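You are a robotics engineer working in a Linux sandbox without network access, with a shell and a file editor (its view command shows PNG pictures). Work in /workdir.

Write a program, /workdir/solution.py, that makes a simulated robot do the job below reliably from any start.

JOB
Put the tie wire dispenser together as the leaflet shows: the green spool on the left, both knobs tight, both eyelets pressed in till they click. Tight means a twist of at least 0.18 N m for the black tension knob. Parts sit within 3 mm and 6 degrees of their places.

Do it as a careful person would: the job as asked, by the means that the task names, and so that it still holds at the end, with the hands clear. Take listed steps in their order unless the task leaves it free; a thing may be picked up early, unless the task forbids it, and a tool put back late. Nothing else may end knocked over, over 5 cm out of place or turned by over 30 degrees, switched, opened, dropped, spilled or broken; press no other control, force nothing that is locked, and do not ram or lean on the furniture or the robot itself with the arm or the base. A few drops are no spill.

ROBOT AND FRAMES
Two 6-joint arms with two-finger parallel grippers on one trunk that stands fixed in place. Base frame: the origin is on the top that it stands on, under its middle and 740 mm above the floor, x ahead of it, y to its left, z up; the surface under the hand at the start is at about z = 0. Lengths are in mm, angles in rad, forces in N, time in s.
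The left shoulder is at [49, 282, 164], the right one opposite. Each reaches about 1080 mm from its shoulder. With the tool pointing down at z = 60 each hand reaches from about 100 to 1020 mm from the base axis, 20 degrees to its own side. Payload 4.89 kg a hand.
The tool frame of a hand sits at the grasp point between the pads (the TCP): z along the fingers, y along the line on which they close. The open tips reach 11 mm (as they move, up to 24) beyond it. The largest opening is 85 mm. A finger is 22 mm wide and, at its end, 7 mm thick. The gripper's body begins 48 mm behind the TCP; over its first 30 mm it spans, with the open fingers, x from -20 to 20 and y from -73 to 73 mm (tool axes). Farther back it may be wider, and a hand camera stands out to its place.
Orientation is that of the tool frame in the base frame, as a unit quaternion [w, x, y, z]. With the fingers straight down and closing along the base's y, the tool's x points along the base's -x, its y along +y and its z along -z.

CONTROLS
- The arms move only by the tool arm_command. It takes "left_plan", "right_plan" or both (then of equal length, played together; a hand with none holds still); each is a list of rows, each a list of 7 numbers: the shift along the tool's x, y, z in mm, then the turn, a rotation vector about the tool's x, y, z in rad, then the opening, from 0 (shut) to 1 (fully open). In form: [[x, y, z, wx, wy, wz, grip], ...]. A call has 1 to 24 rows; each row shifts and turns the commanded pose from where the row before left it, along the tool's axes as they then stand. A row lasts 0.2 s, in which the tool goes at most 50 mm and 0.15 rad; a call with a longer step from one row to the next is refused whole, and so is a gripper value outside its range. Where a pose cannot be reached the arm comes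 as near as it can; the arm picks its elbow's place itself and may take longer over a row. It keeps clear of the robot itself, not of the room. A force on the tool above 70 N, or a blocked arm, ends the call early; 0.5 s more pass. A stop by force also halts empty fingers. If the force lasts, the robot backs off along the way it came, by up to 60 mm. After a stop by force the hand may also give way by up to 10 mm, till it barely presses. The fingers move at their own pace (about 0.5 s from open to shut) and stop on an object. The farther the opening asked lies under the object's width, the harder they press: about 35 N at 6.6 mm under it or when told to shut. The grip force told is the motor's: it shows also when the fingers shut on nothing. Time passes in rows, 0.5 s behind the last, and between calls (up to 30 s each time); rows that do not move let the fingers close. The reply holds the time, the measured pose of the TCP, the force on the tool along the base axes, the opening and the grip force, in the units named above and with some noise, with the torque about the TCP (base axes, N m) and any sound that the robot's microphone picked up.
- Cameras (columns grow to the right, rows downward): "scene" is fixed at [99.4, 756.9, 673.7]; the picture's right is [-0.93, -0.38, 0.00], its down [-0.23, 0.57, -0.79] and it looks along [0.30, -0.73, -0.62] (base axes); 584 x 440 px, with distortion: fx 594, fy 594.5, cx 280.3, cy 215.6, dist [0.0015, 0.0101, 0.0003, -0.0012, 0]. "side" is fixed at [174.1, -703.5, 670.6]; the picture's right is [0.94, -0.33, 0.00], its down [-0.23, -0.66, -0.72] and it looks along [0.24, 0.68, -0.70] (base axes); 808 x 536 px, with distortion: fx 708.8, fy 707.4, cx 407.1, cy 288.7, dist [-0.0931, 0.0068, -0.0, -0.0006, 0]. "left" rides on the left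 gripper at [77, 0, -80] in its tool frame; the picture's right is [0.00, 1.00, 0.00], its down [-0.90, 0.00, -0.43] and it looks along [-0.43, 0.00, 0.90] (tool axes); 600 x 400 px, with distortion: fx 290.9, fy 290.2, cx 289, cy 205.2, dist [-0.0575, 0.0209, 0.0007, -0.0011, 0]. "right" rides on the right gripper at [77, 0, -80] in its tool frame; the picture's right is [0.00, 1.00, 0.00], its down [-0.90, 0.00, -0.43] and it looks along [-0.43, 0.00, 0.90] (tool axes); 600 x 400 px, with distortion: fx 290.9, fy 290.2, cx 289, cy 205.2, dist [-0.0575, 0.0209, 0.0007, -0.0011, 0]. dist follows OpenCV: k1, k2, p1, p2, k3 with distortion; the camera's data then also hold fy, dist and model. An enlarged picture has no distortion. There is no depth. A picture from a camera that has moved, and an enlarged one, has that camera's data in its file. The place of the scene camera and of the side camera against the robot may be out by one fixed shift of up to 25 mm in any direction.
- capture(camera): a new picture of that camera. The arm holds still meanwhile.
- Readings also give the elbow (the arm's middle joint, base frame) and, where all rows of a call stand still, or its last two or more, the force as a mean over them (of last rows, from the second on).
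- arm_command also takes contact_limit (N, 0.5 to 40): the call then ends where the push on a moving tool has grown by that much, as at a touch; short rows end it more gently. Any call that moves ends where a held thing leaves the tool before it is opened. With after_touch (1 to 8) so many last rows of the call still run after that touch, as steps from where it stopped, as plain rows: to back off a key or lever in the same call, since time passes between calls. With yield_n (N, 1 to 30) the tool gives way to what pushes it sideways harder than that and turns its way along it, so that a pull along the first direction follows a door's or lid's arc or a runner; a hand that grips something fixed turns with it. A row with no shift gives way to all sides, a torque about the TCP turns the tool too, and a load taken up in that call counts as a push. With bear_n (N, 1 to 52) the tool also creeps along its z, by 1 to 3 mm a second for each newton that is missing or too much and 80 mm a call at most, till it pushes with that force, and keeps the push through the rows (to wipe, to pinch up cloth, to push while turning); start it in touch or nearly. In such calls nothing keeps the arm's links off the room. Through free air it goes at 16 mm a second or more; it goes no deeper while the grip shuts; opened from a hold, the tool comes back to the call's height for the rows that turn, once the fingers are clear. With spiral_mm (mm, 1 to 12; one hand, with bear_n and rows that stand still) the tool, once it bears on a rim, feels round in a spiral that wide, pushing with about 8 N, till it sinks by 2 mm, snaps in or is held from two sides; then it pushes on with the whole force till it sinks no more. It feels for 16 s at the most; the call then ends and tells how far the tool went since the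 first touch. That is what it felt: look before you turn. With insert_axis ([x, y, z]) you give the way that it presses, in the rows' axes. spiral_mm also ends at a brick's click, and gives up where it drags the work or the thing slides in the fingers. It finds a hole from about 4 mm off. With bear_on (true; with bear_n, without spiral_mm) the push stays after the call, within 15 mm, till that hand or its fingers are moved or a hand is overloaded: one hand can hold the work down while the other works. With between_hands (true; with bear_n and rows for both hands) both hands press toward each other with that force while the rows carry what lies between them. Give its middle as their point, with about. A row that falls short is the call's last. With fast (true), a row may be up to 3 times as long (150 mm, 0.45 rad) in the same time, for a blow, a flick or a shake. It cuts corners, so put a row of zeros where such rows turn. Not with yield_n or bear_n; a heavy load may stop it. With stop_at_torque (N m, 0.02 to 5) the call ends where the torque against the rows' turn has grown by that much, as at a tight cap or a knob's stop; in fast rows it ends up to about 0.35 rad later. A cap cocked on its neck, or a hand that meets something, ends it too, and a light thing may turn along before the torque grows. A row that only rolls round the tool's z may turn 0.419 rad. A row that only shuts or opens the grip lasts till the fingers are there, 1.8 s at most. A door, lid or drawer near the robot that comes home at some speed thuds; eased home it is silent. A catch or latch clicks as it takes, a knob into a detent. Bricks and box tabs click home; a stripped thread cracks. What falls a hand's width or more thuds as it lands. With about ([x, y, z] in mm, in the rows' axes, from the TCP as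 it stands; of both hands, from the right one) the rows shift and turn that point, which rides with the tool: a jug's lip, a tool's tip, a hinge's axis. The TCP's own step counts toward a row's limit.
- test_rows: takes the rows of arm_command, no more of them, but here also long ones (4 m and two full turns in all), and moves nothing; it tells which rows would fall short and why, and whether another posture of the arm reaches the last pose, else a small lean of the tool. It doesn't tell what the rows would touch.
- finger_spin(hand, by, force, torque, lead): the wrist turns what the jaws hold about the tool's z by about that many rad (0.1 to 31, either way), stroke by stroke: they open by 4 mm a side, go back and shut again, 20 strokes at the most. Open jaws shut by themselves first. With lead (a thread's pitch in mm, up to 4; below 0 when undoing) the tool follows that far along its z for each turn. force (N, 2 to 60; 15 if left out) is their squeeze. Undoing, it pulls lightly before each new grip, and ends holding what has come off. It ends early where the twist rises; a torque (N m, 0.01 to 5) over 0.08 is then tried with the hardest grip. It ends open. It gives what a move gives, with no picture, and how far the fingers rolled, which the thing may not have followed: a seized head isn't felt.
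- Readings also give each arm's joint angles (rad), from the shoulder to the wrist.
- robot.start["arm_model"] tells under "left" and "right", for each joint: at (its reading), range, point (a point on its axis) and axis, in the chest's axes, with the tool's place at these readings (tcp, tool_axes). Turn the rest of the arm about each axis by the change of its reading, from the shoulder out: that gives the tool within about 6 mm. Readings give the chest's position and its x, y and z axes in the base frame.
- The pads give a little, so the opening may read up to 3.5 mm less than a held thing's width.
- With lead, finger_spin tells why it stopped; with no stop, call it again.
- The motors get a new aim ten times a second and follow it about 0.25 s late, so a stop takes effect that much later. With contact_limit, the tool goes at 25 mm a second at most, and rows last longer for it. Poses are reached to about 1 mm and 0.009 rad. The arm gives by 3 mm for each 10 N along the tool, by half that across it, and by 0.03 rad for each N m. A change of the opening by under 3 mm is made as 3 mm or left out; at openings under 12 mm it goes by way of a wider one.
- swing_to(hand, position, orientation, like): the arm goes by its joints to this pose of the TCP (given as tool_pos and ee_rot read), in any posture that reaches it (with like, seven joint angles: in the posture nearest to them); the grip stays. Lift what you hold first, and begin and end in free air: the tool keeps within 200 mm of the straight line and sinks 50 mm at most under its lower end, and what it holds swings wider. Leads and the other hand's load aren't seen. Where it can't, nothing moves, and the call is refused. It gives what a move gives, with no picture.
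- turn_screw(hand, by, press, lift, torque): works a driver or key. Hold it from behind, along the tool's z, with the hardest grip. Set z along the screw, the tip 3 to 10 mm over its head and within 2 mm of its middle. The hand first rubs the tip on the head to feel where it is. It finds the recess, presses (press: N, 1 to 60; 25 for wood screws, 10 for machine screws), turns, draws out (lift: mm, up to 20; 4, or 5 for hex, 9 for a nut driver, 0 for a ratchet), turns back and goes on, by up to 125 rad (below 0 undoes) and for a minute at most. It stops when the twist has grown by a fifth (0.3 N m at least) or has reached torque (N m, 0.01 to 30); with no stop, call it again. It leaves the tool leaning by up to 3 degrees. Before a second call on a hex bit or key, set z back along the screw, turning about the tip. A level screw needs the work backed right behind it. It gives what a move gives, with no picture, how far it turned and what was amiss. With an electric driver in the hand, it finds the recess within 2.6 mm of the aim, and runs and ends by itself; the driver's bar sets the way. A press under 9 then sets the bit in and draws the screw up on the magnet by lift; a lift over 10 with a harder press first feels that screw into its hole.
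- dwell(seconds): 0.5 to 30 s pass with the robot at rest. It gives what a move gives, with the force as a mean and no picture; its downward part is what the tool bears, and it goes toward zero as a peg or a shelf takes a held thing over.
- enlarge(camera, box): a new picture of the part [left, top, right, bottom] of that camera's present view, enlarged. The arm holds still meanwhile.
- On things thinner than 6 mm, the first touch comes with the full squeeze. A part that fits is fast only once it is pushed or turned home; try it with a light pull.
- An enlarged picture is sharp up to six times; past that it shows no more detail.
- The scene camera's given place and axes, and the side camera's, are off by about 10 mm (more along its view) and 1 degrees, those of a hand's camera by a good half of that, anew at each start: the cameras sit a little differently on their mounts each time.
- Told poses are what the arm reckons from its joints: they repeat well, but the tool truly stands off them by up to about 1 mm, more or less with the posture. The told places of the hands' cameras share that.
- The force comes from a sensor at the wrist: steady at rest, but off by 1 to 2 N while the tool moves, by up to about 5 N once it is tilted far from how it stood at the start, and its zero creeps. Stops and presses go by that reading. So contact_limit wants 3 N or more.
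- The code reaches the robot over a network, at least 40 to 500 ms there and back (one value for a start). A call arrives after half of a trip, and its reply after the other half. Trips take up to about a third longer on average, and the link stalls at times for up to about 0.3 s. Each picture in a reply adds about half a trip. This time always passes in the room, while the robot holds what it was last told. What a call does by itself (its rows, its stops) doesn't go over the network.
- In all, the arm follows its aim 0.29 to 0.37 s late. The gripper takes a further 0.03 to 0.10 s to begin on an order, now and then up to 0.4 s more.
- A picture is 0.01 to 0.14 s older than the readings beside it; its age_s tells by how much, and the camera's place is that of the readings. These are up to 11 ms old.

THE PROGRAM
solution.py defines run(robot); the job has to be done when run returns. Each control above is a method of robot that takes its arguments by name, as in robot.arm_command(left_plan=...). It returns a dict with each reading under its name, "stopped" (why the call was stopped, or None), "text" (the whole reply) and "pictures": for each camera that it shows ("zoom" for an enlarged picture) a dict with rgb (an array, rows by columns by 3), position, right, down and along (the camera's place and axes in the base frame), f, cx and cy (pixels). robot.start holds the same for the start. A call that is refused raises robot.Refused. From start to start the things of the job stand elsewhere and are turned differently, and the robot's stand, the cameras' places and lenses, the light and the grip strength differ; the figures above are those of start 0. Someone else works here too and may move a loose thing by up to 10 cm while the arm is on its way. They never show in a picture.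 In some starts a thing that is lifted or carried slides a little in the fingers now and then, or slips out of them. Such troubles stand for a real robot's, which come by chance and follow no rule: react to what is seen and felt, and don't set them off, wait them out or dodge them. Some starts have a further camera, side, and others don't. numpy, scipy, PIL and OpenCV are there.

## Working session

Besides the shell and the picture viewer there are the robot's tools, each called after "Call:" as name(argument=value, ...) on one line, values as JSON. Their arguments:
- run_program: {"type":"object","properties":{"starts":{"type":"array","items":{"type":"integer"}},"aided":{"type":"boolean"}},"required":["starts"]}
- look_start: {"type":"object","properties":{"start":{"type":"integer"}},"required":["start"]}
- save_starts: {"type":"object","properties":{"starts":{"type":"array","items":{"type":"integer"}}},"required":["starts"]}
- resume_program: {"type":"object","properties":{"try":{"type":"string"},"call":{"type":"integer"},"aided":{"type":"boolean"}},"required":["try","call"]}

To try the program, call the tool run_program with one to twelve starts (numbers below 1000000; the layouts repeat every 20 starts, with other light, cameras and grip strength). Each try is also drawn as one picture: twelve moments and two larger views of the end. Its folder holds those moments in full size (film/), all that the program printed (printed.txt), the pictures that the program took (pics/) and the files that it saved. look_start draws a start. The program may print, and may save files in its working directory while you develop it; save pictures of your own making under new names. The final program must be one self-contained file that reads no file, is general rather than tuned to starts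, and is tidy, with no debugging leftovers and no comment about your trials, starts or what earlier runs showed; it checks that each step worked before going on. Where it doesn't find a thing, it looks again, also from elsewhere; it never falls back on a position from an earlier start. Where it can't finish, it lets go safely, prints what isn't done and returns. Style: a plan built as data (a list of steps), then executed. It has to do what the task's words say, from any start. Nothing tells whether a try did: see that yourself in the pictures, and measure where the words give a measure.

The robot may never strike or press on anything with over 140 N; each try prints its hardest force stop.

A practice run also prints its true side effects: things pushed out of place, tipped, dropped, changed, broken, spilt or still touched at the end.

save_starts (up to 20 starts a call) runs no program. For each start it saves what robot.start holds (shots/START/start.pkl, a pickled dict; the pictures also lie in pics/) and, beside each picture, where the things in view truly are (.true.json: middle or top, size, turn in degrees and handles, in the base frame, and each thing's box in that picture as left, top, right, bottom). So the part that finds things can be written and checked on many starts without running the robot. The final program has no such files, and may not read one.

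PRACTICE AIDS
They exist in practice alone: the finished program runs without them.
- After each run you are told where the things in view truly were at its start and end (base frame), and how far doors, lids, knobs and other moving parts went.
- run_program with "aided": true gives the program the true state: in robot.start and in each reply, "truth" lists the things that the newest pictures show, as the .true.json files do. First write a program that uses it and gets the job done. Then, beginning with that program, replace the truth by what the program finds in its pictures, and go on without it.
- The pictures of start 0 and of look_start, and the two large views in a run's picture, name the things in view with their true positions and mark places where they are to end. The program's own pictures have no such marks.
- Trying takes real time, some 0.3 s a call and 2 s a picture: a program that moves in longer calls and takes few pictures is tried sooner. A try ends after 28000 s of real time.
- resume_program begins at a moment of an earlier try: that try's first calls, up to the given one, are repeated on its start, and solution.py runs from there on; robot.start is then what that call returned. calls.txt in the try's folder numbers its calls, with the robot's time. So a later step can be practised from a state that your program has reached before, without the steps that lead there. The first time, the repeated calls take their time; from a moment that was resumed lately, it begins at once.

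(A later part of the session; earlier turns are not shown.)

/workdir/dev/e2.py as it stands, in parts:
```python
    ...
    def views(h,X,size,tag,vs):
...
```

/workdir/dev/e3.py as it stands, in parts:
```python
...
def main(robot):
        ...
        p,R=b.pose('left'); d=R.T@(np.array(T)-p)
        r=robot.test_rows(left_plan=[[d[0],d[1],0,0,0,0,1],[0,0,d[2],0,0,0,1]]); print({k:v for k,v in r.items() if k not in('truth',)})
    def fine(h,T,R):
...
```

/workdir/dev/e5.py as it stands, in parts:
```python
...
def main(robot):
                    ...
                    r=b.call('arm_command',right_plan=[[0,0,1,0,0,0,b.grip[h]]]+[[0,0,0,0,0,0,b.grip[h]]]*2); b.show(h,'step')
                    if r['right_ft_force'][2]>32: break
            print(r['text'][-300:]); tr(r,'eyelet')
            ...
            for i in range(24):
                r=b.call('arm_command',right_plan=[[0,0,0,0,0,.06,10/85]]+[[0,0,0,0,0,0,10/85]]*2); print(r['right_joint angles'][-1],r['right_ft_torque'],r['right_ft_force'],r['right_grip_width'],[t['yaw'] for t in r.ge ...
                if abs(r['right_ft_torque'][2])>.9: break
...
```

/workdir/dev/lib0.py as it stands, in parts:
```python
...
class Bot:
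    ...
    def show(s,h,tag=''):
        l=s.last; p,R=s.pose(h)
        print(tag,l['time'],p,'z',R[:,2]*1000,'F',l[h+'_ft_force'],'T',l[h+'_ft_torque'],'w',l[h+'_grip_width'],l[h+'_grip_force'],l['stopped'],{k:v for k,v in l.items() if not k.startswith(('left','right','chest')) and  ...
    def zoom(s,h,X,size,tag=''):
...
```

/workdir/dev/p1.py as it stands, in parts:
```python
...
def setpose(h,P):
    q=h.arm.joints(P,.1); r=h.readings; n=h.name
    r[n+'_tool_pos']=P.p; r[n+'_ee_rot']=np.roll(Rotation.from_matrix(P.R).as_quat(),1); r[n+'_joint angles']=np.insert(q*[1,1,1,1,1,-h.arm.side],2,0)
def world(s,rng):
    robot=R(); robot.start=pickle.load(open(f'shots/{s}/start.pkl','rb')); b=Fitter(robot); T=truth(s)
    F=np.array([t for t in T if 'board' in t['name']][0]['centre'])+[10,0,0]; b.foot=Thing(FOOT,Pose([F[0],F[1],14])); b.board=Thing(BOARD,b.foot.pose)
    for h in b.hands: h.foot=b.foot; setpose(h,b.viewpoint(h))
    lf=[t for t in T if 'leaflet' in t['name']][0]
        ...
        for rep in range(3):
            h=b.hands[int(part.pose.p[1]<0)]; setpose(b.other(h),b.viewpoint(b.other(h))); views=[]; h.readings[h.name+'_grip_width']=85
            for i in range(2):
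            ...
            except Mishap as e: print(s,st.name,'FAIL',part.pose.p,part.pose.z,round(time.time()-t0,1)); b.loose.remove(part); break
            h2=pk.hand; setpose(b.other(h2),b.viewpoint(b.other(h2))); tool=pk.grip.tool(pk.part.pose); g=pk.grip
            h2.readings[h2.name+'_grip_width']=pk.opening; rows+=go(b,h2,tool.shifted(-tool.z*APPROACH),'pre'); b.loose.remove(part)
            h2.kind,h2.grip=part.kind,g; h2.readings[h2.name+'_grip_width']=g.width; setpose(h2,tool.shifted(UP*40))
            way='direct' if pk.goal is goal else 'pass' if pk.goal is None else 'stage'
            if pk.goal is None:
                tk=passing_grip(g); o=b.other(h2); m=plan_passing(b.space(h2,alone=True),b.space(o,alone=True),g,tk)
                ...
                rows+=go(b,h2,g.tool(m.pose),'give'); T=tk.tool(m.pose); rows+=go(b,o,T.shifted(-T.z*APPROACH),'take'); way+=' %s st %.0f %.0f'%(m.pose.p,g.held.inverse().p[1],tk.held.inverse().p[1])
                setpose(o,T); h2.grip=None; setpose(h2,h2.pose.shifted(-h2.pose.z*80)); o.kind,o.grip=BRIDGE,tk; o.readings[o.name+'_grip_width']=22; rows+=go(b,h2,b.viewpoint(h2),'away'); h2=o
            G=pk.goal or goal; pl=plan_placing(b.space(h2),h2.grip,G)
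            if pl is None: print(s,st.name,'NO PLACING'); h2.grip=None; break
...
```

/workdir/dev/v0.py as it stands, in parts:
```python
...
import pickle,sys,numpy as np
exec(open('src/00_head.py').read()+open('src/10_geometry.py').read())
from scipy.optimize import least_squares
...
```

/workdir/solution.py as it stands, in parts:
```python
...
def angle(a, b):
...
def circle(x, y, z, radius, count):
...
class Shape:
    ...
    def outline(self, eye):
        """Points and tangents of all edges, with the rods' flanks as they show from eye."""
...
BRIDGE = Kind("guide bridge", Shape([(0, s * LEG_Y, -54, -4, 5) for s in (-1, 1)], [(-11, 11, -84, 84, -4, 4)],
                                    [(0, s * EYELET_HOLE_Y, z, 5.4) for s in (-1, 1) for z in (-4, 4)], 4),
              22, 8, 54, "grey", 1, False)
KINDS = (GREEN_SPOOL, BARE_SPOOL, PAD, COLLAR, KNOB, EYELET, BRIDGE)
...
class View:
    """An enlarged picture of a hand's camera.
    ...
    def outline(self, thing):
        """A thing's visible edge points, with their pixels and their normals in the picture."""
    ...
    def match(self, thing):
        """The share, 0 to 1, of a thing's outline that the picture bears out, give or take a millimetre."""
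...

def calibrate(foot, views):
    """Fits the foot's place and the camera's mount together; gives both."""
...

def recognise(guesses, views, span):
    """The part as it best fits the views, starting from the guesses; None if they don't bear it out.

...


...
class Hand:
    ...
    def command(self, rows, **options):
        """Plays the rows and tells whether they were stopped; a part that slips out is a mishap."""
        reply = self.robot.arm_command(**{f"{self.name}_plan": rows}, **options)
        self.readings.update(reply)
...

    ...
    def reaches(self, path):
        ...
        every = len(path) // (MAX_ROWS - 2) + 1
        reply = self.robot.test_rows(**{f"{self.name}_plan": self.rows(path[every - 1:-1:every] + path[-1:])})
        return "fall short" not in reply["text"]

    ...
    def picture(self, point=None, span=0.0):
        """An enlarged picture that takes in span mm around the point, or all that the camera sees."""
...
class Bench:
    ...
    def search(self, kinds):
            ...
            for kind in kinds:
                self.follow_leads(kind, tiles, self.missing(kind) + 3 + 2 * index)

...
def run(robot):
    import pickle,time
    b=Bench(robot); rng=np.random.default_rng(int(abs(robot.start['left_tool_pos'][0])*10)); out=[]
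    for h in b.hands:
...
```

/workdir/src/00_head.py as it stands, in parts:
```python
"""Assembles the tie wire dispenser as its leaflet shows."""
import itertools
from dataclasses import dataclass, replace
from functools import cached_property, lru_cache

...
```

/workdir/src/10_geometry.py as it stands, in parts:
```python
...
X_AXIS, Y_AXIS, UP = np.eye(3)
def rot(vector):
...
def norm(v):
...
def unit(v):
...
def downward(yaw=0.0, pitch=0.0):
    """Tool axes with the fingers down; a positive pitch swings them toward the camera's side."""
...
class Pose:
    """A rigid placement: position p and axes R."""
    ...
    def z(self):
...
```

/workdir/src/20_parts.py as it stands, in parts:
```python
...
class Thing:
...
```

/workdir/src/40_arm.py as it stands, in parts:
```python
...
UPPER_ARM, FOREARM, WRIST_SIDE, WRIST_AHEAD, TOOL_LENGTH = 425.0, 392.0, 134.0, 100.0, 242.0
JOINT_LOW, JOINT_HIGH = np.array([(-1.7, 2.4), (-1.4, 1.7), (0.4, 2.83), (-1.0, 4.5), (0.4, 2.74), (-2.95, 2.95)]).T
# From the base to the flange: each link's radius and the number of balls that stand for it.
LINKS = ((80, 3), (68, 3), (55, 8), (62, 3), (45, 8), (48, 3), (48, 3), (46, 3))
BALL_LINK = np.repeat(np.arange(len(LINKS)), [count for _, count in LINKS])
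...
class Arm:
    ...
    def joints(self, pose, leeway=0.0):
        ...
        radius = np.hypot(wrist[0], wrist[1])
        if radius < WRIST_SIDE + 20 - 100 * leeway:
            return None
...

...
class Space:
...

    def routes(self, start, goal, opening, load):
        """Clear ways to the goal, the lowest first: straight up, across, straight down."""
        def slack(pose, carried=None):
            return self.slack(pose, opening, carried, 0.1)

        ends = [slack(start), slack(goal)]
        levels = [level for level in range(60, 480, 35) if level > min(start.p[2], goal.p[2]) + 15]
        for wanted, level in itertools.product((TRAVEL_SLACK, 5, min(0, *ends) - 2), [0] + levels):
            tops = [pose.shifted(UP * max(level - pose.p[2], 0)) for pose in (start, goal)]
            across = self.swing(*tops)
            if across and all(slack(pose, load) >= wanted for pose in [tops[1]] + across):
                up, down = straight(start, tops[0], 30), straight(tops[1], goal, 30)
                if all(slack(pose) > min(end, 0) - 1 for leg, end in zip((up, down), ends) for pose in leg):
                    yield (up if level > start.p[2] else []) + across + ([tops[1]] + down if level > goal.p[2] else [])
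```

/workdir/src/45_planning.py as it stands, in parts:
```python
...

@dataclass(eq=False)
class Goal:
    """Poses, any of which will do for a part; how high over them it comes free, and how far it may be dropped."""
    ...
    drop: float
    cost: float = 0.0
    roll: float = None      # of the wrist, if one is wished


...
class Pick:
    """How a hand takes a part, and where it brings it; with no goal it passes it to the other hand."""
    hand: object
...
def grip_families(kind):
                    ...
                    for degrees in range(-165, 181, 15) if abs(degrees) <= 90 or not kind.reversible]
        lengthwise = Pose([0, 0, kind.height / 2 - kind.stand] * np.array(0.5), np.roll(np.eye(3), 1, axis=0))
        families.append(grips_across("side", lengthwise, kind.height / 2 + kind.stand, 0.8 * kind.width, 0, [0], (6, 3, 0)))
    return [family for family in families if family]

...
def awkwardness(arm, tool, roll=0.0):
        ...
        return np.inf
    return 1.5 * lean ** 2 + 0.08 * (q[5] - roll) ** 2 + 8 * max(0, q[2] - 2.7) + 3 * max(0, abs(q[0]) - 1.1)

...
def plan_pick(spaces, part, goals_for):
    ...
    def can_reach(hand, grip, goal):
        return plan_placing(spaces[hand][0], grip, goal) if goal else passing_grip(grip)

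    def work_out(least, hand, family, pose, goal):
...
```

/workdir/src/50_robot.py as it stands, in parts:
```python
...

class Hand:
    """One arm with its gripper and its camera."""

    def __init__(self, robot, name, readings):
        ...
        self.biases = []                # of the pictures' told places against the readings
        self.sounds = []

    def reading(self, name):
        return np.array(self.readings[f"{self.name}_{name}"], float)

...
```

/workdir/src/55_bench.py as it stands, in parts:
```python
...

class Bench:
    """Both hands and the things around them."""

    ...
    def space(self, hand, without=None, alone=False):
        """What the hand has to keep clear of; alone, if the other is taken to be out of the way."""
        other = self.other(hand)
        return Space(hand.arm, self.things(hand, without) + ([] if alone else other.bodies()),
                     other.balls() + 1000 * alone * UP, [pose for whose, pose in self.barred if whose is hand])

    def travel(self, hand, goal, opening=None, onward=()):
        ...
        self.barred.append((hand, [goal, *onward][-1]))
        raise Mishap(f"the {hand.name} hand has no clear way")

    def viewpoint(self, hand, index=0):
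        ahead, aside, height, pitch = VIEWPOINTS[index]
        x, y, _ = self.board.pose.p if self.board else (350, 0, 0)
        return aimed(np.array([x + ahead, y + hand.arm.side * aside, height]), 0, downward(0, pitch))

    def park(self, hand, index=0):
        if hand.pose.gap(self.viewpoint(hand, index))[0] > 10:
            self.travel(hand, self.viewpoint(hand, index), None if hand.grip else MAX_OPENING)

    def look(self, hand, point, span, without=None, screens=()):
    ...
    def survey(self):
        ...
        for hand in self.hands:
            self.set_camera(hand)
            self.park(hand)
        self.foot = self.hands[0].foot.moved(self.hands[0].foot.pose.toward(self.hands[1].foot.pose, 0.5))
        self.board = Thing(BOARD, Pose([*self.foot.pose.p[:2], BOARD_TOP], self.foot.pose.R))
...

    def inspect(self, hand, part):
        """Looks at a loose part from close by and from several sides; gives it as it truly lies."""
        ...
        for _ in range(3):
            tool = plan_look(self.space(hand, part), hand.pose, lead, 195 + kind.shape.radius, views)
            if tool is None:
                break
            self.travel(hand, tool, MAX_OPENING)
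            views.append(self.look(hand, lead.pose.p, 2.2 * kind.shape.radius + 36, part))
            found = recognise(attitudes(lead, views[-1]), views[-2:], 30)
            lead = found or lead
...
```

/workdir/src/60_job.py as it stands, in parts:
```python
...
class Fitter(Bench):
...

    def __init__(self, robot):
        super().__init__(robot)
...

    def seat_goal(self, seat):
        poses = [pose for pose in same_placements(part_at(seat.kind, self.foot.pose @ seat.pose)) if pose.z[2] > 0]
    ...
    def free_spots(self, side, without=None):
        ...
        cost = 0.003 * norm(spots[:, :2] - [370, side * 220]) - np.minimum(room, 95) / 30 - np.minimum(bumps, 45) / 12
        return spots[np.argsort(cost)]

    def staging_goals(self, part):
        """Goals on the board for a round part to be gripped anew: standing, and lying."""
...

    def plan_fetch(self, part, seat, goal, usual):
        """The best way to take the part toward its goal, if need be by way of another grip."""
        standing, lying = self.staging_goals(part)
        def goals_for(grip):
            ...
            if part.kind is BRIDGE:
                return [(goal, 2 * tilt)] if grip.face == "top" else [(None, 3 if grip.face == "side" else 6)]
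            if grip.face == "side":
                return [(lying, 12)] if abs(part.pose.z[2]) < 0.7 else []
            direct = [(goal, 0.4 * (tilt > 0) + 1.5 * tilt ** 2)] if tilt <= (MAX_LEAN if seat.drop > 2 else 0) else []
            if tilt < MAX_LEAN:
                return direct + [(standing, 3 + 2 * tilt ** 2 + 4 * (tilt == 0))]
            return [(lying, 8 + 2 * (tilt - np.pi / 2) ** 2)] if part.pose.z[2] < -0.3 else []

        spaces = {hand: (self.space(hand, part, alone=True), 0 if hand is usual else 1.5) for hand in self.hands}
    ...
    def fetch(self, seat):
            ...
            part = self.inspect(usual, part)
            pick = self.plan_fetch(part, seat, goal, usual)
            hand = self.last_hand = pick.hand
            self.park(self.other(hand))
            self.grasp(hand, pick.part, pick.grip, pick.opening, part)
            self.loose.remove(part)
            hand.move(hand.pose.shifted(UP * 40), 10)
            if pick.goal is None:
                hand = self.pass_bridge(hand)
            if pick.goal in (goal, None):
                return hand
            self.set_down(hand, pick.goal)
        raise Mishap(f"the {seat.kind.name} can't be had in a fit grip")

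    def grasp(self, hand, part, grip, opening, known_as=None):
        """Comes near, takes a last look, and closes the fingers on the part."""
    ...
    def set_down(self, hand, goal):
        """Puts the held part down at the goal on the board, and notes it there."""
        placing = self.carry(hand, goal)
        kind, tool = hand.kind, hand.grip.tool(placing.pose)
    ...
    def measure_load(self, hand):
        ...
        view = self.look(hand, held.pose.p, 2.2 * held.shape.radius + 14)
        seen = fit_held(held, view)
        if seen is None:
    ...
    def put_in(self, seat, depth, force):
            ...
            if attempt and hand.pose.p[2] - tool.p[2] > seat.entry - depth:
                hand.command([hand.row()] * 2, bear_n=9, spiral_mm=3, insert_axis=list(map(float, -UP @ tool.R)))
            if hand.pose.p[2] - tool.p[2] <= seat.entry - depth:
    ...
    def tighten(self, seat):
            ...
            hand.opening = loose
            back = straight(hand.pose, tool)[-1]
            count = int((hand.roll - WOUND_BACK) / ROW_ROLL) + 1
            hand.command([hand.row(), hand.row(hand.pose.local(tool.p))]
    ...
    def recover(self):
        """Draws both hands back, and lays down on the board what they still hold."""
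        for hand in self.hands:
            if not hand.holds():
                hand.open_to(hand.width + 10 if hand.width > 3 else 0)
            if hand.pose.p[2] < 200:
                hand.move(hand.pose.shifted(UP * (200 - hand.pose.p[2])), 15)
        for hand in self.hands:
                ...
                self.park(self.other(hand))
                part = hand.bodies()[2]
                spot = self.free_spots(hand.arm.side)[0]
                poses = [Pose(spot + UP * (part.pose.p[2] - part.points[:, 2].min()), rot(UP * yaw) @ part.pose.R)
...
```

```bash
cd /workdir && python - <<'EOF'
import re
def sub(f,a,b,n=1):
    s=open(f).read(); assert s.count(a)>=1,(f,a); open(f,'w').write(s.replace(a,b) if n==0 else s.replace(a,b,n))
f='src/40_arm.py'
sub(f,'(0.4, 2.83)','(0.4, 2.775)')
sub(f,'LINKS = ((80, 3), (68, 3), (55, 8)','LINKS = ((85, 3), (75, 4), (55, 8)')
sub(f,'''        if radius < WRIST_SIDE + 20 - 100 * leeway:''','''        if radius < WRIST_SIDE + 20 - 100 * min(leeway, 0.1):''')
s=open(f).read(); i=s.index('    def routes(')
s=s[:i]+'''    def routes(self, start, goal, opening, load):
        """Clear ways to the goal, the lowest first: up, across and down."""
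        def slack(pose):
            return self.slack(pose, opening, load, 0.1)

        @lru_cache(None)
        def climb(pose, level):
            """Poses from this one to the level, straight up or else slanting away from the arm's base."""
            rise, least = level - pose.p[2], min(slack(pose), 0) - 1
            if rise <= 0:
                return [pose]
            outward = unit((pose.p - SHOULDER * self.arm.mirror) * [1, 1, 0])
            legs = (straight(pose, pose.shifted(rise * (UP + slant * outward)), 30) for slant in (0, 0.5, 1.2))
            return next(([pose] + leg for leg in legs if all(slack(p) > least for p in leg)), None)

        levels = [level for level in range(60, 480, 35) if level > min(start.p[2], goal.p[2]) + 15]
        tightest = max(min(0, slack(start), slack(goal)) - 2, -15)
        for wanted, level in itertools.product((TRAVEL_SLACK, 5, tightest), [0] + levels):
            up, down = climb(start, level), climb(goal, level)
            across = up and down and self.swing(up[-1], down[-1])
            if across and all(slack(pose) >= wanted for pose in down[-1:] + across):
                yield up[1:] + across[1:] + down[-2::-1]
'''
open(f,'w').write(s)
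sub('src/45_planning.py','8 * max(0, q[2] - 2.7)','8 * max(0, q[2] - 2.65)')

f='src/50_robot.py'
sub(f,'''class Hand:
''','''class NoWay(Mishap):
    """The arm can't get to a pose that was planned."""


class Hand:
''')
sub(f,'''        self.sounds = []

''','''        self.sounds = []
        self.aside = Pose([400, self.arm.side * 620, 400], downward())

''')
f='src/55_bench.py'
sub(f,'''        """What the hand has to keep clear of; alone, if the other is taken to be out of the way."""
        other = self.other(hand)
        return Space(hand.arm, self.things(hand, without) + ([] if alone else other.bodies()),
                     other.balls() + 1000 * alone * UP, [pose for whose, pose in self.barred if whose is hand])
''','''        """What the hand has to keep clear of; alone, if the other is taken to be parked."""
        other = self.other(hand)
        balls = other.arm.chain(other.arm.joints(other.aside))[1] if alone else other.balls()
        return Space(hand.arm, self.things(hand, without) + ([] if alone else other.bodies()),
                     balls, [pose for whose, pose in self.barred if whose is hand])
''')
sub(f,'''        raise Mishap(f"the {hand.name} hand has no clear way")

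    def viewpoint(self, hand, index=0):
        ahead, aside, height, pitch = VIEWPOINTS[index]
        x, y, _ = self.board.pose.p if self.board else (350, 0, 0)
        return aimed(np.array([x + ahead, y + hand.arm.side * aside, height]), 0, downward(0, pitch))

    def park(self, hand, index=0):
        if hand.pose.gap(self.viewpoint(hand, index))[0] > 10:
            self.travel(hand, self.viewpoint(hand, index), None if hand.grip else MAX_OPENING)
''','''        raise NoWay(f"the {hand.name} hand has no clear way")

    def go_to(self, hand, pose):
        if hand.pose.gap(pose)[0] > 10:
            self.travel(hand, pose, None if hand.grip else MAX_OPENING)

    def park(self, hand):
        self.go_to(hand, hand.aside)

    def overlook(self, index):
        """Brings each hand to a viewpoint over its own half of the bench."""
        ahead, aside, height, pitch = VIEWPOINTS[index]
        x, y, _ = self.board.pose.p if self.board else (350, 0, 0)
        for hand in sorted(self.hands, key=lambda hand: hand.arm.side * hand.pose.p[1]):
            self.go_to(hand, aimed(np.array([x + ahead, y + hand.arm.side * aside, height]), 0, downward(0, pitch)))
''')
sub(f,'''        for hand in self.hands:
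            hand.move(hand.pose.shifted(UP * max(CLEAR_HEIGHT - hand.pose.p[2], 0)), 40)
        wide = self.sight_foot()
''','''        for hand in self.hands:
            hand.wood = (0, 0, 0)
            hand.move(hand.pose.shifted(UP * max(CLEAR_HEIGHT - hand.pose.p[2], 0)), 40)
        self.sight_foot()
''')
sub(f,'''            self.set_camera(hand)
            self.park(hand)
''','''            self.set_camera(hand)
''')
sub(f,'''        for hand in self.hands:
            hand.wood = hand.wood + wood_tone(hand.view(), self.board)
        wide = [hand.view() for hand in self.hands]
''','''        self.overlook(0)
        wide = [hand.view() for hand in self.hands]
        for hand, view in zip(self.hands, wide):
            hand.wood = wood_tone(view, self.board)
            view.tones -= hand.wood
''')
sub(f,'''            for hand in self.hands:
                self.park(hand, index)
''','''            self.overlook(index)
''',0)
sub(f,'''            tool = plan_look(self.space(hand, part), hand.pose, lead, 195 + kind.shape.radius, views)
            if tool is None:
                break
            self.travel(hand, tool, MAX_OPENING)
            views.append(self.look(hand, lead.pose.p, 2.2 * kind.shape.radius + 36, part))
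''','''            views.append(replanning(self.look_closely, hand, lead, part, views))
''')
sub(f,'''    def inspect(self, hand, part):''','''    def look_closely(self, hand, target, known_as, earlier):
        """A view of the target from close by, and from another side than in the earlier views."""
        radius = target.shape.radius
        tool = plan_look(self.space(hand, known_as), hand.pose, target, 195 + radius, earlier)
        if tool is None:
            raise Mishap(f"the {hand.name} hand can't get a close look")
        self.travel(hand, tool, MAX_OPENING)
        return self.look(hand, target.pose.p, 2.2 * radius + 36, known_as)

    def inspect(self, hand, part):''')
sub(f,'''class Bench:
''','''def replanning(action, *arguments):
    """Does the action; where it finds no way, that pose is barred and it plans anew."""
    for _ in range(8):
        with suppress(NoWay):
            return action(*arguments)
    return action(*arguments)


class Bench:
''')
sub('src/00_head.py','import itertools\n','import itertools\nfrom contextlib import suppress\n')
f='src/60_job.py'
sub(f,'''        return spots[np.argsort(cost)]''','''        cost += 10 * (norm(np.abs(spots[:, :2]) - np.abs(SHOULDER[:2])) < 290)
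        return spots[np.argsort(cost)]''')
sub(f,'''    def plan_fetch(self, part, seat, goal, usual):
        """The best way to take the part toward its goal, if need be by way of another grip."""''','''    def plan_fetch(self, part, seat, goal, usual):
        """The best way to take the part toward its goal, if need be by way of another grip."""''')
sub(f,'''            pick = self.plan_fetch(part, seat, goal, usual)
            hand = self.last_hand = pick.hand
            self.park(self.other(hand))
            self.grasp(hand, pick.part, pick.grip, pick.opening, part)
            self.loose.remove(part)
            hand.move(hand.pose.shifted(UP * 40), 10)
''','''            pick = replanning(self.pick_up, part, seat, goal, usual)
            hand = pick.hand
''')
sub(f,'''    def grasp(self, hand''','''    def pick_up(self, part, seat, goal, usual):
        pick = self.plan_fetch(part, seat, goal, usual)
        hand = self.last_hand = pick.hand
        self.park(self.other(hand))
        self.grasp(hand, pick.part, pick.grip, pick.opening, part)
        self.loose.remove(part)
        hand.move(hand.pose.shifted(UP * 40), 10)
        return pick

    def grasp(self, hand''')
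sub(f,'placing = self.carry(hand, goal)','placing = replanning(self.carry, hand, goal)',0)
sub(f,"            back = straight(hand.pose, tool)[-1]\n","")

f='dev/p1.py'
sub(f,"    F=np.array([t for t in T if 'board' in t['name']][0]['centre'])+[10,0,0]; ","    B=[t['centre'] for t in T if 'board' in t['name']]; F=np.array(B[0])+[10,0,0] if B else np.array([t['centre'] for t in T if 'leaflet' in t['name']][0])*[1,0,0]-[262,0,0]; ")
sub(f,"b.viewpoint(h))","h.aside)",0)
sub(f,"b.viewpoint(b.other(h)))","b.other(h).aside)",0)
sub(f,"b.viewpoint(b.other(h2)))","b.other(h2).aside)",0)
sub(f,"b.viewpoint(h2),","h2.aside,",0)
EOF
(python dev/p1.py 0 1 2 3 4 5 6 7 8 9 > /tmp/a.txt 2>&1 &  python dev/p1.py 10 11 12 13 14 15 16 17 18 19 > /tmp/b.txt 2>&1; wait; cat /tmp/a.txt /tmp/b.txt)
```

```text
0 left thrust colla [206. 305.  13.] tilt 46   tau 59 lean 27 gc 0.2 play 18 cost 2.6 drop 3 direct 0.5s
0 right knob starte [ 203. -318.   16.] tilt 56   tau 59 lean 25 gc 0.1 play 18 cost 6.2 drop 0 stage 0.6s
0 left eyelet set i [ 416. -257.   23.] tilt 89   tau 59 lean 29 gc 0.0 play 18 cost 6.3 drop 0 stage 1.8s
0 rows 554 cpu 7
1 left brake pad    [205. 300.  14.] tilt 27   tau 45 lean 24 gc 0.3 play 18 cost 1.9 drop 0 direct 0.5s
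1 rows 440 cpu 4
2 left brake pad    [192. 336.  18.] tilt 0   tau 29 lean 29 gc 0.9 play 18 cost 2.2 drop 3 direct 1.5s
2 left knob started [ 137. -285.   11.] tilt 0   tau 45 lean 45 gc 0.1 play 18 cost 5.3 drop 0 stage 1.9s
2 right knob starte [ 180. -361.   25.] tilt 0   tau -29 lean 29 gc 0.0 play 18 cost 4.8 drop 0 stage 1.6s
2 guide bridge      [ 448. -384.   43.] tilt 56  top tau -20 lean 56 gc 0.0 play 18 cost 2.2 drop 0 direct 0.8s
2 right eyelet set  [ 290. -416.   26.] tilt 0   tau 14 lean 14 gc 0.0 play 18 cost 3.3 drop 0 stage 1.0s
2 rows 645 cpu 11
3 left brake pad    [122. 246.   4.] tilt 0   tau 29 lean 29 gc 0.9 play 18 cost 2.1 drop 3 direct 1.9s
3 right knob starte [ 154. -221.   16.] tilt 59   tau 59 lean 25 gc 0.1 play 18 cost 5.6 drop 1 stage 1.0s
3 rows 501 cpu 8
4 left brake pad    [178. 291.  18.] tilt 0   tau 29 lean 29 gc 0.9 play 18 cost 2.1 drop 3 direct 2.5s
4 right brake pad   [189. 374.  18.] tilt 0   tau 45 lean 45 gc 0.7 play 18 cost 2.9 drop 0 direct 5.1s
4 left knob started [ 213. -278.   25.] tilt 0   tau 14 lean 14 gc 0.0 play 18 cost 3.3 drop 0 stage 0.9s
4 right knob starte [ 215. -367.   25.] tilt 0   tau 29 lean 29 gc 0.0 play 18 cost 4.0 drop 0 stage 1.1s
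4 guide bridge      [ 440. -371.   41.] tilt 66 l side tau 20 lean 34 gc 0.4 play 18 cost 4.0 drop 0 pass [ 370. -150.  250.] st 31 -25 1.2s
4 rows 608 cpu 14
5 right brake pad   [250. 412.  18.] tilt 0   tau 29 lean 29 gc 0.9 play 18 cost 2.1 drop 3 direct 2.8s
5 left knob started [ 224. -268.   25.] tilt 0   tau 14 lean 14 gc 0.0 play 18 cost 3.3 drop 0 stage 0.8s
5 guide bridge      [ 410. -346.   31.] tilt 74 l side tau 20 lean 27 gc 0.2 play 18 cost 3.5 drop 0 pass [ 370. -150.  250.] st 6 -45 0.4s
5 rows 534 cpu 8
6 left brake pad FAIL [155.   354.    13.92] [-0.48  0.02  0.87] 9.4
6 right knob started FAIL [ 153.   -304.56   16.24] [-0.8   0.18  0.57] 3.9
6 rows 450 cpu 18
7 left thrust colla [183. 353.   6.] tilt 0   tau -29 lean 29 gc 0.4 play 18 cost 2.5 drop 0 direct 1.9s
7 right knob starte [ 224. -260.   25.] tilt 0   tau 14 lean 14 gc 0.0 play 18 cost 3.3 drop 0 stage 0.7s
7 guide bridge      [ 278. -437.   21.] tilt 82 l side tau 20 lean 25 gc 0.0 play 18 cost 3.3 drop 0 pass [300. 150. 250.] st 6 -45 1.0s
7 left eyelet set i [ 344. -183.   23.] tilt 89   tau 59 lean 29 gc 0.0 play 18 cost 5.9 drop 0 stage 1.7s
7 rows 626 cpu 9
8 right brake pad   [342. 167.  18.] tilt 0   tau 14 lean 14 gc 1.0 play 18 cost 1.8 drop 12 direct 8.0s
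8 right knob starte [ 186. -239.   11.] tilt 0   tau 14 lean 14 gc 0.2 play 18 cost 3.5 drop 0 stage 0.6s
8 guide bridge      [ 485. -305.   26.] tilt 83 l side tau 0 lean 6 gc 0.4 play 18 cost 3.5 drop 0 pass [370. 150. 250.] st 25 -25 0.5s
8 rows 530 cpu 12
9 left brake pad    [199. 351.  13.] tilt 22   tau 45 lean 32 gc 0.7 play 18 cost 2.7 drop 0 direct 1.1s
9 right brake pad   [186. 212.   4.] tilt 0   tau 14 lean 14 gc 1.0 play 18 cost 1.6 drop 12 direct 1.6s
9 green spool on th [566. 396.  28.] tilt 89   tau -59 lean 30 gc 0.2 play 18 cost 2.7 drop 3 direct 1.0s
9 left thrust colla [287. 414.  20.] tilt 0   tau 29 lean 29 gc 0.4 play 18 cost 1.7 drop 0 direct 2.3s
9 guide bridge      [ 481. -326.   41.] tilt 65 l side tau 20 lean 30 gc 0.9 play 18 cost 4.4 drop 0 pass [ 370. -150.  250.] st 32 -25 1.4s
9 rows 559 cpu 9
10 left brake pad    [197. 325.  12.] tilt 21   tau 59 lean 37 gc 0.1 play 18 cost 2.8 drop 24 direct 2.3s
10 right knob starte [ 196. -317.   11.] tilt 0   tau -29 lean 29 gc 0.2 play 18 cost 4.8 drop 0 stage 1.1s
10 rows 577 cpu 10
11 left brake pad    [178. 376.   4.] tilt 0   tau 45 lean 45 gc 0.7 play 18 cost 2.9 drop 0 direct 3.0s
11 left thrust colla [199. 120.  13.] tilt 89   tau 0 lean 15 gc 1.5 play 14 cost 14.5 drop 0 stage 6.0s
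11 left thrust colla [375. 230.  27.] tilt 89   tau -45 lean 44 gc 0.0 play 18 cost 2.3 drop 6 direct 6.4s
11 right thrust coll [170. 307.   6.] tilt 0   tau 29 lean 29 gc 0.4 play 18 cost 1.6 drop 0 direct 0.5s
11 right knob starte [ 201. -312.   14.] tilt 28   tau 45 lean 30 gc 0.4 play 18 cost 5.4 drop 0 stage 0.9s
11 guide bridge      [ 463. -357.   41.] tilt 65 l side tau 0 lean 23 gc 0.9 play 18 cost 4.2 drop 0 pass [ 370. -150.  250.] st -25 25 0.7s
11 rows 644 cpu 14
12 left brake pad    [278. 462.  18.] tilt 0   tau 14 lean 14 gc 1.0 play 18 cost 1.6 drop 12 direct 2.4s
12 left thrust colla [187. 293.   6.] tilt 0   tau 29 lean 29 gc 0.4 play 18 cost 1.6 drop 0 direct 0.7s
12 right thrust coll [232. 394.  20.] tilt 0   tau 29 lean 29 gc 0.4 play 18 cost 1.6 drop 0 direct 0.9s
12 guide bridge      [ 489. -257.   43.] tilt 56  top tau 0 lean 56 gc 0.8 play 18 cost 2.3 drop 0 direct 0.5s
12 rows 488 cpu 8
13 right brake pad   [243. 348.  18.] tilt 0   tau 14 lean 14 gc 1.0 play 18 cost 2.1 drop 12 direct 2.7s
13 left knob started [ 142. -227.   11.] tilt 0   tau 29 lean 29 gc 0.1 play 18 cost 4.1 drop 0 stage 1.1s
13 right knob starte [ 198. -309.   25.] tilt 0   tau 29 lean 29 gc 0.0 play 18 cost 4.0 drop 0 stage 1.2s
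13 right eyelet set  [ 252. -319.   26.] tilt 0   tau 14 lean 14 gc 0.0 play 18 cost 3.3 drop 0 stage 0.8s
13 rows 550 cpu 11
14 left thrust colla [200. 336.   6.] tilt 0   tau 45 lean 45 gc 0.5 play 18 cost 2.8 drop 0 direct 2.3s
14 left knob started [ 202. -166.   14.] tilt 27   tau 14 lean 20 gc 0.1 play 18 cost 3.8 drop 0 stage 0.9s
14 right knob starte [ 254. -302.   25.] tilt 0   tau 14 lean 14 gc 0.1 play 18 cost 3.3 drop 0 stage 1.2s
14 guide bridge      [ 301. -415.   23.] tilt 81 l side tau 0 lean 11 gc 0.4 play 18 cost 3.5 drop 0 pass [370.   0. 250.] st 25 -25 1.0s
14 rows 618 cpu 10
15 right brake pad   [176. 255.   4.] tilt 0   tau 14 lean 14 gc 1.0 play 18 cost 2.1 drop 12 direct 2.3s
15 left thrust colla [190. 379.   6.] tilt 0   tau -29 lean 29 gc 0.4 play 18 cost 2.6 drop 0 direct 2.0s
15 guide bridge      [ 471. -308.   41.] tilt 66 l side tau 20 lean 32 gc 0.4 play 18 cost 4.0 drop 0 pass [ 370. -150.  250.] st 31 -25 0.6s
15 rows 540 cpu 8
16 left brake pad    [185. 296.   4.] tilt 0   tau 29 lean 29 gc 1.6 play 18 cost 2.9 drop 0 direct 2.9s
16 left knob started [ 176. -217.   11.] tilt 0   tau 14 lean 14 gc 0.0 play 18 cost 3.3 drop 0 stage 0.7s
16 right knob starte [ 234. -296.   25.] tilt 0   tau 14 lean 14 gc 0.0 play 18 cost 3.3 drop 0 stage 1.1s
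16 rows 519 cpu 9
17 left brake pad    [181. 246.  18.] tilt 0   tau 14 lean 14 gc 1.0 play 18 cost 1.7 drop 12 direct 1.9s
17 left thrust colla [176. 305.  20.] tilt 0   tau 29 lean 29 gc 0.4 play 18 cost 1.6 drop 0 direct 0.9s
17 right thrust coll [232. 387.  20.] tilt 0   tau 29 lean 29 gc 0.4 play 18 cost 1.6 drop 0 direct 1.2s
17 left knob started [ 141. -222.   11.] tilt 0   tau 29 lean 29 gc 0.0 play 18 cost 4.0 drop 0 stage 1.1s
17 right knob starte [ 132. -286.   11.] tilt 0   tau 45 lean 45 gc 0.1 play 18 cost 5.3 drop 0 stage 2.3s
17 guide bridge      [ 437. -418.   26.] tilt 83 l side tau 0 lean 6 gc 0.4 play 18 cost 3.5 drop 0 pass [370.   0. 250.] st 25 -25 0.9s
17 rows 642 cpu 11
18 left brake pad    [174. 230.   4.] tilt 0   tau 14 lean 14 gc 1.0 play 18 cost 1.7 drop 12 direct 1.9s
18 left thrust colla [218. 412.  20.] tilt 0   tau 29 lean 29 gc 0.4 play 18 cost 1.7 drop 0 direct 1.2s
18 left knob started [ 193. -259.   11.] tilt 0   tau 14 lean 14 gc 0.1 play 18 cost 3.7 drop 0 stage 0.8s
18 right knob starte [ 190. -321.   11.] tilt 0   tau 29 lean 29 gc 0.0 play 18 cost 4.0 drop 0 stage 0.7s
18 rows 592 cpu 8
19 right knob starte [ 229. -287.   25.] tilt 0   tau 14 lean 14 gc 0.0 play 18 cost 3.3 drop 0 stage 0.8s
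19 rows 541 cpu 7
```

```bash
cd /workdir && python - <<'EOF'
def sub(f,a,b,n=1):
    s=open(f).read(); assert s.count(a)>=1,(f,a); open(f,'w').write(s.replace(a,b) if n==0 else s.replace(a,b,n))
f='src/45_planning.py'
sub(f,'''@dataclass(eq=False)
class Placing:''','''OTHER_HAND, ELSEWHERE = Goal([], 0, 0), Goal([], 0, 0)


@dataclass(eq=False)
class Placing:''')
sub(f,'''    cost: float = 0.0
    roll: float = None''','''    roll: float = None''')
sub(f,'''"""How a hand takes a part, and where it brings it; with no goal it passes it to the other hand."""''','''"""How a hand takes a part, and where it brings it."""''')
sub(f,'''        return plan_placing(spaces[hand][0], grip, goal) if goal else passing_grip(grip)
''','''        if goal is OTHER_HAND:
            return passing_grip(grip)
        return goal is ELSEWHERE or plan_placing(spaces[hand][0], grip, goal)
''')
f='src/60_job.py'
sub(f,'''else [(None, 3 if grip.face == "side" else 6)]''','''else [(OTHER_HAND, 3 if grip.face == "side" else 6)]''')
sub(f,'''            if grip.face == "side":
                return [(lying, 12)] if abs(part.pose.z[2]) < 0.7 else []
            direct = [(goal, 0.4 * (tilt > 0) + 1.5 * tilt ** 2)] if tilt <= (MAX_LEAN if seat.drop > 2 else 0) else []
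            if tilt < MAX_LEAN:
                return direct + [(standing, 3 + 2 * tilt ** 2 + 4 * (tilt == 0))]
            return [(lying, 8 + 2 * (tilt - np.pi / 2) ** 2)] if part.pose.z[2] < -0.3 else []
''','''            goals = [(ELSEWHERE, 12)]
            if grip.face == "top" and tilt <= (MAX_LEAN if seat.drop > 2 else 0):
                goals.append((goal, 0.4 * (tilt > 0) + 1.5 * tilt ** 2))
            if grip.face == "top" and tilt < MAX_LEAN:
                goals.append((standing, 3 + 2 * tilt ** 2 + 4 * (tilt == 0)))
            elif grip.face == "top" and part.pose.z[2] < -0.3:
                goals.append((lying, 8 + 2 * (tilt - np.pi / 2) ** 2))
            return goals
''')
sub(f,'''            if pick.goal is None:
                hand = self.pass_bridge(hand)
            if pick.goal in (goal, None):
                return hand
            self.set_down(hand, pick.goal)
''','''            if pick.goal is goal:
                return hand
            if pick.goal is OTHER_HAND:
                return self.pass_bridge(hand)
            self.set_down(hand, self.as_held(hand) if pick.goal is ELSEWHERE else pick.goal)
''')
sub(f,'''    def plan_fetch(self''','''    def as_held(self, hand):
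        """A goal on the board for the held part, tilted as it is now."""
        part, spot = hand.bodies()[2], self.free_spots(hand.arm.side)[0]
        middle = spot + UP * (part.pose.p[2] - part.points[:, 2].min())
        return Goal([Pose(middle, rot(UP * yaw) @ part.pose.R) for yaw in YAWS], 0, 12)

    def plan_fetch(self''')
s=open(f).read(); i=s.index('                part = hand.bodies()[2]\n                spot')
s=s[:i]+'''                self.set_down(hand, self.as_held(hand))
'''
open(f,'w').write(s)
sub(f,'''        placing = replanning(self.carry, hand, goal)
        kind, tool = hand.kind, hand.grip.tool(placing.pose)
        hand.settle(tool.shifted(UP * 10), 1.0)
        hand.touch(tool.shifted(-UP * 4), 5)
''','''        tool = hand.grip.tool(replanning(self.carry, hand, goal).pose)
        hand.touch(tool.shifted(-UP * 8), 5)
''')
f='dev/p1.py'
sub(f,"'pass' if pk.goal is None else 'stage'","'pass' if pk.goal is OTHER_HAND else 'ELSEWHERE' if pk.goal is ELSEWHERE else 'stage'")
sub(f,"if pk.goal is None:","if pk.goal is OTHER_HAND:")
sub(f,"G=pk.goal or goal;","G=goal if pk.goal is OTHER_HAND else b.as_held(h2) if pk.goal is ELSEWHERE else pk.goal;")
EOF
sed -n '/def set_down/,/def let_go/p;/def carry/,/def measure_disp/p' src/60_job.py; python dev/p1.py 6 11
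```

```text
    def set_down(self, hand, goal):
        """Puts the held part down at the goal on the board, and notes it there."""
        tool = hand.grip.tool(replanning(self.carry, hand, goal).pose)
        hand.touch(tool.shifted(-UP * 8), 5)
        self.loose.insert(0, hand.bodies()[2])
        self.let_go(hand, 40)

    def let_go(self, hand, rise):
    def carry(self, hand, goal):
        """Carries the held part to just beside and over the goal, and measures it there; gives the placing."""
        for _ in range(3):
            space = self.space(hand)
            placing = plan_placing(space, hand.grip, goal)
            if placing is None:
                raise Mishap(f"there is no room to put the {hand.kind.name} down so held")
            tool = hand.grip.tool(placing.pose)
            aside = -unit(np.cross(tool.R[:, 1], UP)) * np.sign(np.cross(tool.R[:, 1], UP) @ tool.R[:, 0])
            aside *= 0 if hand.kind is BRIDGE or not goal.entry else hand.kind.width / 2 + 10
            hovers = [tool.shifted(aside * share + UP * (goal.entry + rise)) for rise in (16, 30, 45) for share in (1, 0)]
            self.travel(hand, max(hovers, key=lambda pose: min(space.slack(pose, hand.width, hand.load), 6)))
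            if self.measure_load(hand) < 0.12:
                break
        return placing

    def measure_dispenser(self, hand, seat):
6 left brake pad    [155. 354.  14.] tilt 28   tau 75 lean 50 gc 0.5 play 18 cost 13.7 drop 0 ELSEWHERE 9.7s
6 left brake pad    [385. 310.  28.] tilt 28   tau 0 lean 28 gc 0.2 play 18 cost 0.6 drop 15 direct 10.2s
6 right knob starte [ 153. -305.   16.] tilt 54   tau 75 lean 33 gc 0.1 play 18 cost 12.7 drop 0 ELSEWHERE 4.0s
6 right knob starte [ 225. -170.   30.] tilt 54   tau 45 lean 15 gc 0.0 play 18 cost 4.9 drop 1 stage 4.7s
6 right knob starte [ 225. -170.   24.] tilt 0   tau 0 lean 0 gc 0.0 play 18 cost 0.0 drop 0 direct 5.1s
6 rows 633 cpu 20
11 left brake pad    [178. 376.   4.] tilt 0   tau 45 lean 45 gc 0.7 play 18 cost 2.9 drop 0 direct 3.3s
11 left thrust colla [199. 120.  13.] tilt 89   tau -90 lean 14 gc 0.1 play 14 cost 13.0 drop 0 ELSEWHERE 6.5s
11 left thrust colla [375. 230.  27.] tilt 89   tau -45 lean 44 gc 0.0 play 18 cost 2.3 drop 6 direct 7.0s
11 right thrust coll [170. 307.   6.] tilt 0   tau 29 lean 29 gc 0.4 play 18 cost 1.6 drop 0 direct 0.5s
11 right knob starte [ 201. -312.   14.] tilt 28   tau 45 lean 30 gc 0.4 play 18 cost 5.4 drop 0 stage 0.8s
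11 guide bridge      [ 463. -357.   41.] tilt 65 l side tau 0 lean 23 gc 0.9 play 18 cost 4.2 drop 0 pass [ 370. -150.  250.] st -25 25 0.7s
11 rows 636 cpu 15
```

```bash
cd /workdir && python - <<'EOF'
def sub(f,a,b,n=1):
    s=open(f).read(); assert s.count(a)>=1,(f,a); open(f,'w').write(s.replace(a,b) if n==0 else s.replace(a,b,n))
f='src/45_planning.py'
s=open(f).read(); i=s.index('        lengthwise = '); j=s.index('    return [family for family in families if family]')
open(f,'w').write(s[:i]+s[j:])
f='src/60_job.py'
sub(f,'if grip.face == "top" and tilt <= (MAX','if tilt <= (MAX')
sub(f,'if grip.face == "top" and tilt < MAX_LEAN','if tilt < MAX_LEAN')
sub(f,'elif grip.face == "top" and part','elif part')
sub(f,'''        tool = hand.grip.tool(replanning(self.carry, hand, goal).pose)
        hand.touch(tool.shifted(-UP * 8), 5)
''','''        placing = replanning(self.hover, hand, goal)
        with suppress(Mishap):
            self.measure_load(hand)
        hand.touch(hand.grip.tool(placing.pose).shifted(-UP * 8), 5)
''')
s=open(f).read(); i=s.index('    def carry(self'); j=s.index('    def measure_dispenser')
open(f,'w').write(s[:i]+'''    def hover(self, hand, goal):
        """Carries the held part over the goal, a little to the side so as not to hide it; gives the placing."""
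        space = self.space(hand)
        placing = plan_placing(space, hand.grip, goal)
        if placing is None:
            raise Mishap(f"there is no room to put the {hand.kind.name} down so held")
        tool = hand.grip.tool(placing.pose)
        aside = unit(np.cross(tool.R[:, 1], UP))
        aside *= -np.sign(aside @ tool.R[:, 0]) * (hand.kind.width / 2 + 10)
        shares = (1, 0) if goal.entry and hand.kind is not BRIDGE else (0,)
        poses = [tool.shifted(aside * share + UP * (goal.entry + rise)) for rise in (16, 30, 45) for share in shares]
        self.travel(hand, max(poses, key=lambda pose: min(space.slack(pose, hand.width, hand.load), 6)))
        return placing

    def carry(self, hand, goal):
        """Carries the held part over the goal and measures it there, till it sits as planned for; gives the placing."""
        for _ in range(3):
            placing = replanning(self.hover, hand, goal)
            if self.measure_load(hand) < 0.12:
                break
        return placing

'''+s[j:])
sub(f,'placing = replanning(self.carry, hand, goal)','placing = self.carry(hand, goal)')
EOF
cat > dev/hook.py <<'EOF'


# ======== development hook ========
import pickle as _pk, time as _tm, traceback as _tb, os as _os, io as _io, builtins as _bi
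np.set_printoptions(precision=1,suppress=True,linewidth=220)
_G=globals(); _S={'n':0,'call':0,'t':0,'depth':0,'truth':[],'f':None,'ind':0}
def _log(*a):
    if _S['f'] is None: _S['f']=open('log.txt','w')
    _bi.print('%6.1f'%_S['t'],' '*_S['ind'],*a,file=_S['f'],flush=True)
def print(*a): _log('PRINT',*a); _bi.print('%.0f'%_S['t'],*a)
def _d(x):
    if isinstance(x,Pose): return '%s z%s'%(x.p,np.array2string(x.z,precision=3))
    if isinstance(x,Thing): return '<%s %s>'%(x.kind.name if x.kind else 'thing',_d(x.pose))
    if isinstance(x,Hand): return x.name
    if isinstance(x,Seat): return '<seat %s %+d>'%(x.kind.name,x.pose.p[1])
    if isinstance(x,Kind): return x.name
    if isinstance(x,Grip): return '<%s tau %.0f held %s>'%(x.face,np.degrees(x.tilt),_d(x.held))
    if isinstance(x,Goal): return 'OTHER' if x is OTHER_HAND else 'ELSEWHERE' if x is ELSEWHERE else '<goal %s>'%x.poses[0].p
    if isinstance(x,Pick): return '<pick %s %s open %.0f %s cost %.1f>'%(x.hand.name,_d(x.grip),x.opening,_d(x.goal),x.cost)
    if isinstance(x,Placing): return '<placing %s drop %.0f>'%(x.pose.p,x.drop)
    if isinstance(x,View): return 'view'
    if isinstance(x,(list,tuple)): return '[%s]'%', '.join(map(_d,x)) if len(x)<4 else '[%d]'%len(x)
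    if isinstance(x,float): return '%.2f'%x
    return str(x)[:60]
class _P(_pk.Pickler):
    def persistent_id(s,o):
        if isinstance(o,Kind): return ('K',KINDS.index(o))
        if isinstance(o,Shape):
            for i,k in enumerate(KINDS):
                if o is k.shape: return ('S',i)
            for n in ('FOOT','BOARD','HAND'):
                if o is _G[n]: return ('G',n)
            return ('N',o.rods.tolist(),o.boxes.reshape(-1,6).tolist(),o.spacing)
        if isinstance(o,View):
            p=dict(o.picture); p['rgb']=cv2.imencode('.png',p['rgb'])[1]
            return ('V',p,(o.mount.p,o.mount.R),o.reference,o.screens,getattr(o,'tool',None))
        if isinstance(o,Thing): return ('T',o.shape,o.pose,o.kind)
        if isinstance(o,Pose): return ('P',o.p.tolist(),o.R.tolist())
_vi=View.__init__
def _init(s,picture,mount=Pose(),reference=(0,0,0),screens=()):
    _vi(s,picture,mount,reference,screens); s.picture,s.mount,s.reference=picture,mount,reference
View.__init__=_init
def _draw(v,things,text):
    im=(255*(v.picture['rgb'][...,::-1]/255.)**.7).astype(np.uint8).copy()
    for t,c in things:
        for u in v.outline(t)[1]: cv2.circle(im,tuple((u*16).astype(int)),18,c,-1,cv2.LINE_AA,4)
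    cv2.putText(im,text,(4,24),0,.7,(0,255,255),2); return im
def _true(t):
    if not t.kind: return ''
    c=t.middle; L=[x for x in _S['truth'] if t.kind.name.split()[-1] in x['name'] and 'centre' in x]
    if not L: return ''
    x=min(L,key=lambda x:norm(np.array(x['centre'])-c)); return 'err %s tilt %.0f/%s'%(c-x['centre'],np.degrees(angle(t.pose.z,UP)),x.get('tilt'))
def _vision(name):
    f=_G[name]
    def g(*a,**k):
        _S['depth']+=1; t0=_tm.process_time()
        try: r=f(*a,**k)
        finally: _S['depth']-=1
        if _S['depth']==0:
            _S['n']+=1; n=_S['n']; views=a[1] if isinstance(a[1],list) else [a[1]]; g0=a[0][0] if isinstance(a[0],list) else a[0]
            t=r[0] if isinstance(r,tuple) else r
            _log('#%03d'%n,name,_d(g0),'->',_d(t),*(['m',' '.join('%.2f'%v.match(t) for v in views),_true(t)] if t else []),_d(r[1]) if isinstance(r,tuple) else '','%.1fs'%(_tm.process_time()-t0))
            b=_io.BytesIO(); _P(b).dump((name,a,k,r,_S['truth'])); open('v%03d.pkl'%n,'wb').write(b.getvalue())
            cv2.imwrite('v%03d.jpg'%n,_draw(views[-1],[(t,(0,255,0))] if t else [(g0,(0,0,255))],'%d %s %s'%(n,name,g0.kind.name if g0.kind else '')))
        return r
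    _G[name]=g
for _n in ('recognise','refit','fit_held','calibrate'): _vision(_n)
def _trace(cls,name):
    f=getattr(cls,name)
    def g(s,*a,**k):
        _log('>',name,*map(_d,a)); _S['ind']+=1
        try: r=f(s,*a,**k)
        except Exception as e: _log('!',type(e).__name__,e); raise
        finally: _S['ind']-=1
        if r is not None: _log('<',name,_d(r))
        return r
    setattr(cls,name,g)
for _c in (Bench,Fitter):
    for _n,_f in list(vars(_c).items()):
        if callable(_f) and _n not in ('__init__','other','mounted','things','space','look','missing','go_to','park','seat_goal','free_spots','staging_goals','as_held','follow_leads','look_closely'): _trace(_c,_n)
class _Robot:
    def __init__(s,r): s._r=r; s.start=r.start; s.Refused=r.Refused
    def __getattr__(s,n):
        f=getattr(s._r,n)
        def g(**k):
            _S['call']+=1
            try: r=f(**k)
            except s.Refused as e: _log('c%d'%_S['call'],n,'REFUSED',e); raise
            _S['t']=r.get('time',_S['t']); _S['truth']=r.get('truth') or _S['truth']
            h='left' if 'left_plan' in k or k.get('hand')=='left' else 'right'; o={a:b for a,b in k.items() if 'plan' not in a}
            if n=='test_rows':
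                if 'short' in r['text']: _log('c%d'%_S['call'],r['text'][:200])
            elif n!='enlarge':
                _log('c%d'%_S['call'],h[0].upper(),len(k.get(h+'_plan',[])) or n,o or '',np.array(r[h+'_tool_pos']),'F',np.array(r[h+'_ft_force']),'Tz %.3f'%r[h+'_ft_torque'][2],'w',r[h+'_grip_width'],'g',r[h+'_grip_force'],'j6 %.2f'%r[h+'_joint angles'][-1],r.get('heard') or '',r.get('stopped') or '',
                     r['text'].split('\n')[0][:300] if n!='arm_command' or 'spiral_mm' in k else '')
            if _S['t']>_LIMIT: raise SystemExit
            return r
        return g
_LIMIT=2500; _run=run
def run(robot):
    try: _run(_Robot(robot))
    except SystemExit: print('dev time limit')
    except Exception: _log(_tb.format_exc()); _bi.print(_tb.format_exc()[-900:])
EOF
cat > mk.sh <<'EOF'
#!/bin/sh
cd /workdir; cat src/*.py "$@" > solution.py; python -c "import solution" && wc -l solution.py
EOF
chmod +x mk.sh; cat > dev/lim.py <<'EOF'
_LIMIT=330
EOF
./mk.sh dev/hook.py dev/lim.py
```

```text
1955 solution.py
```

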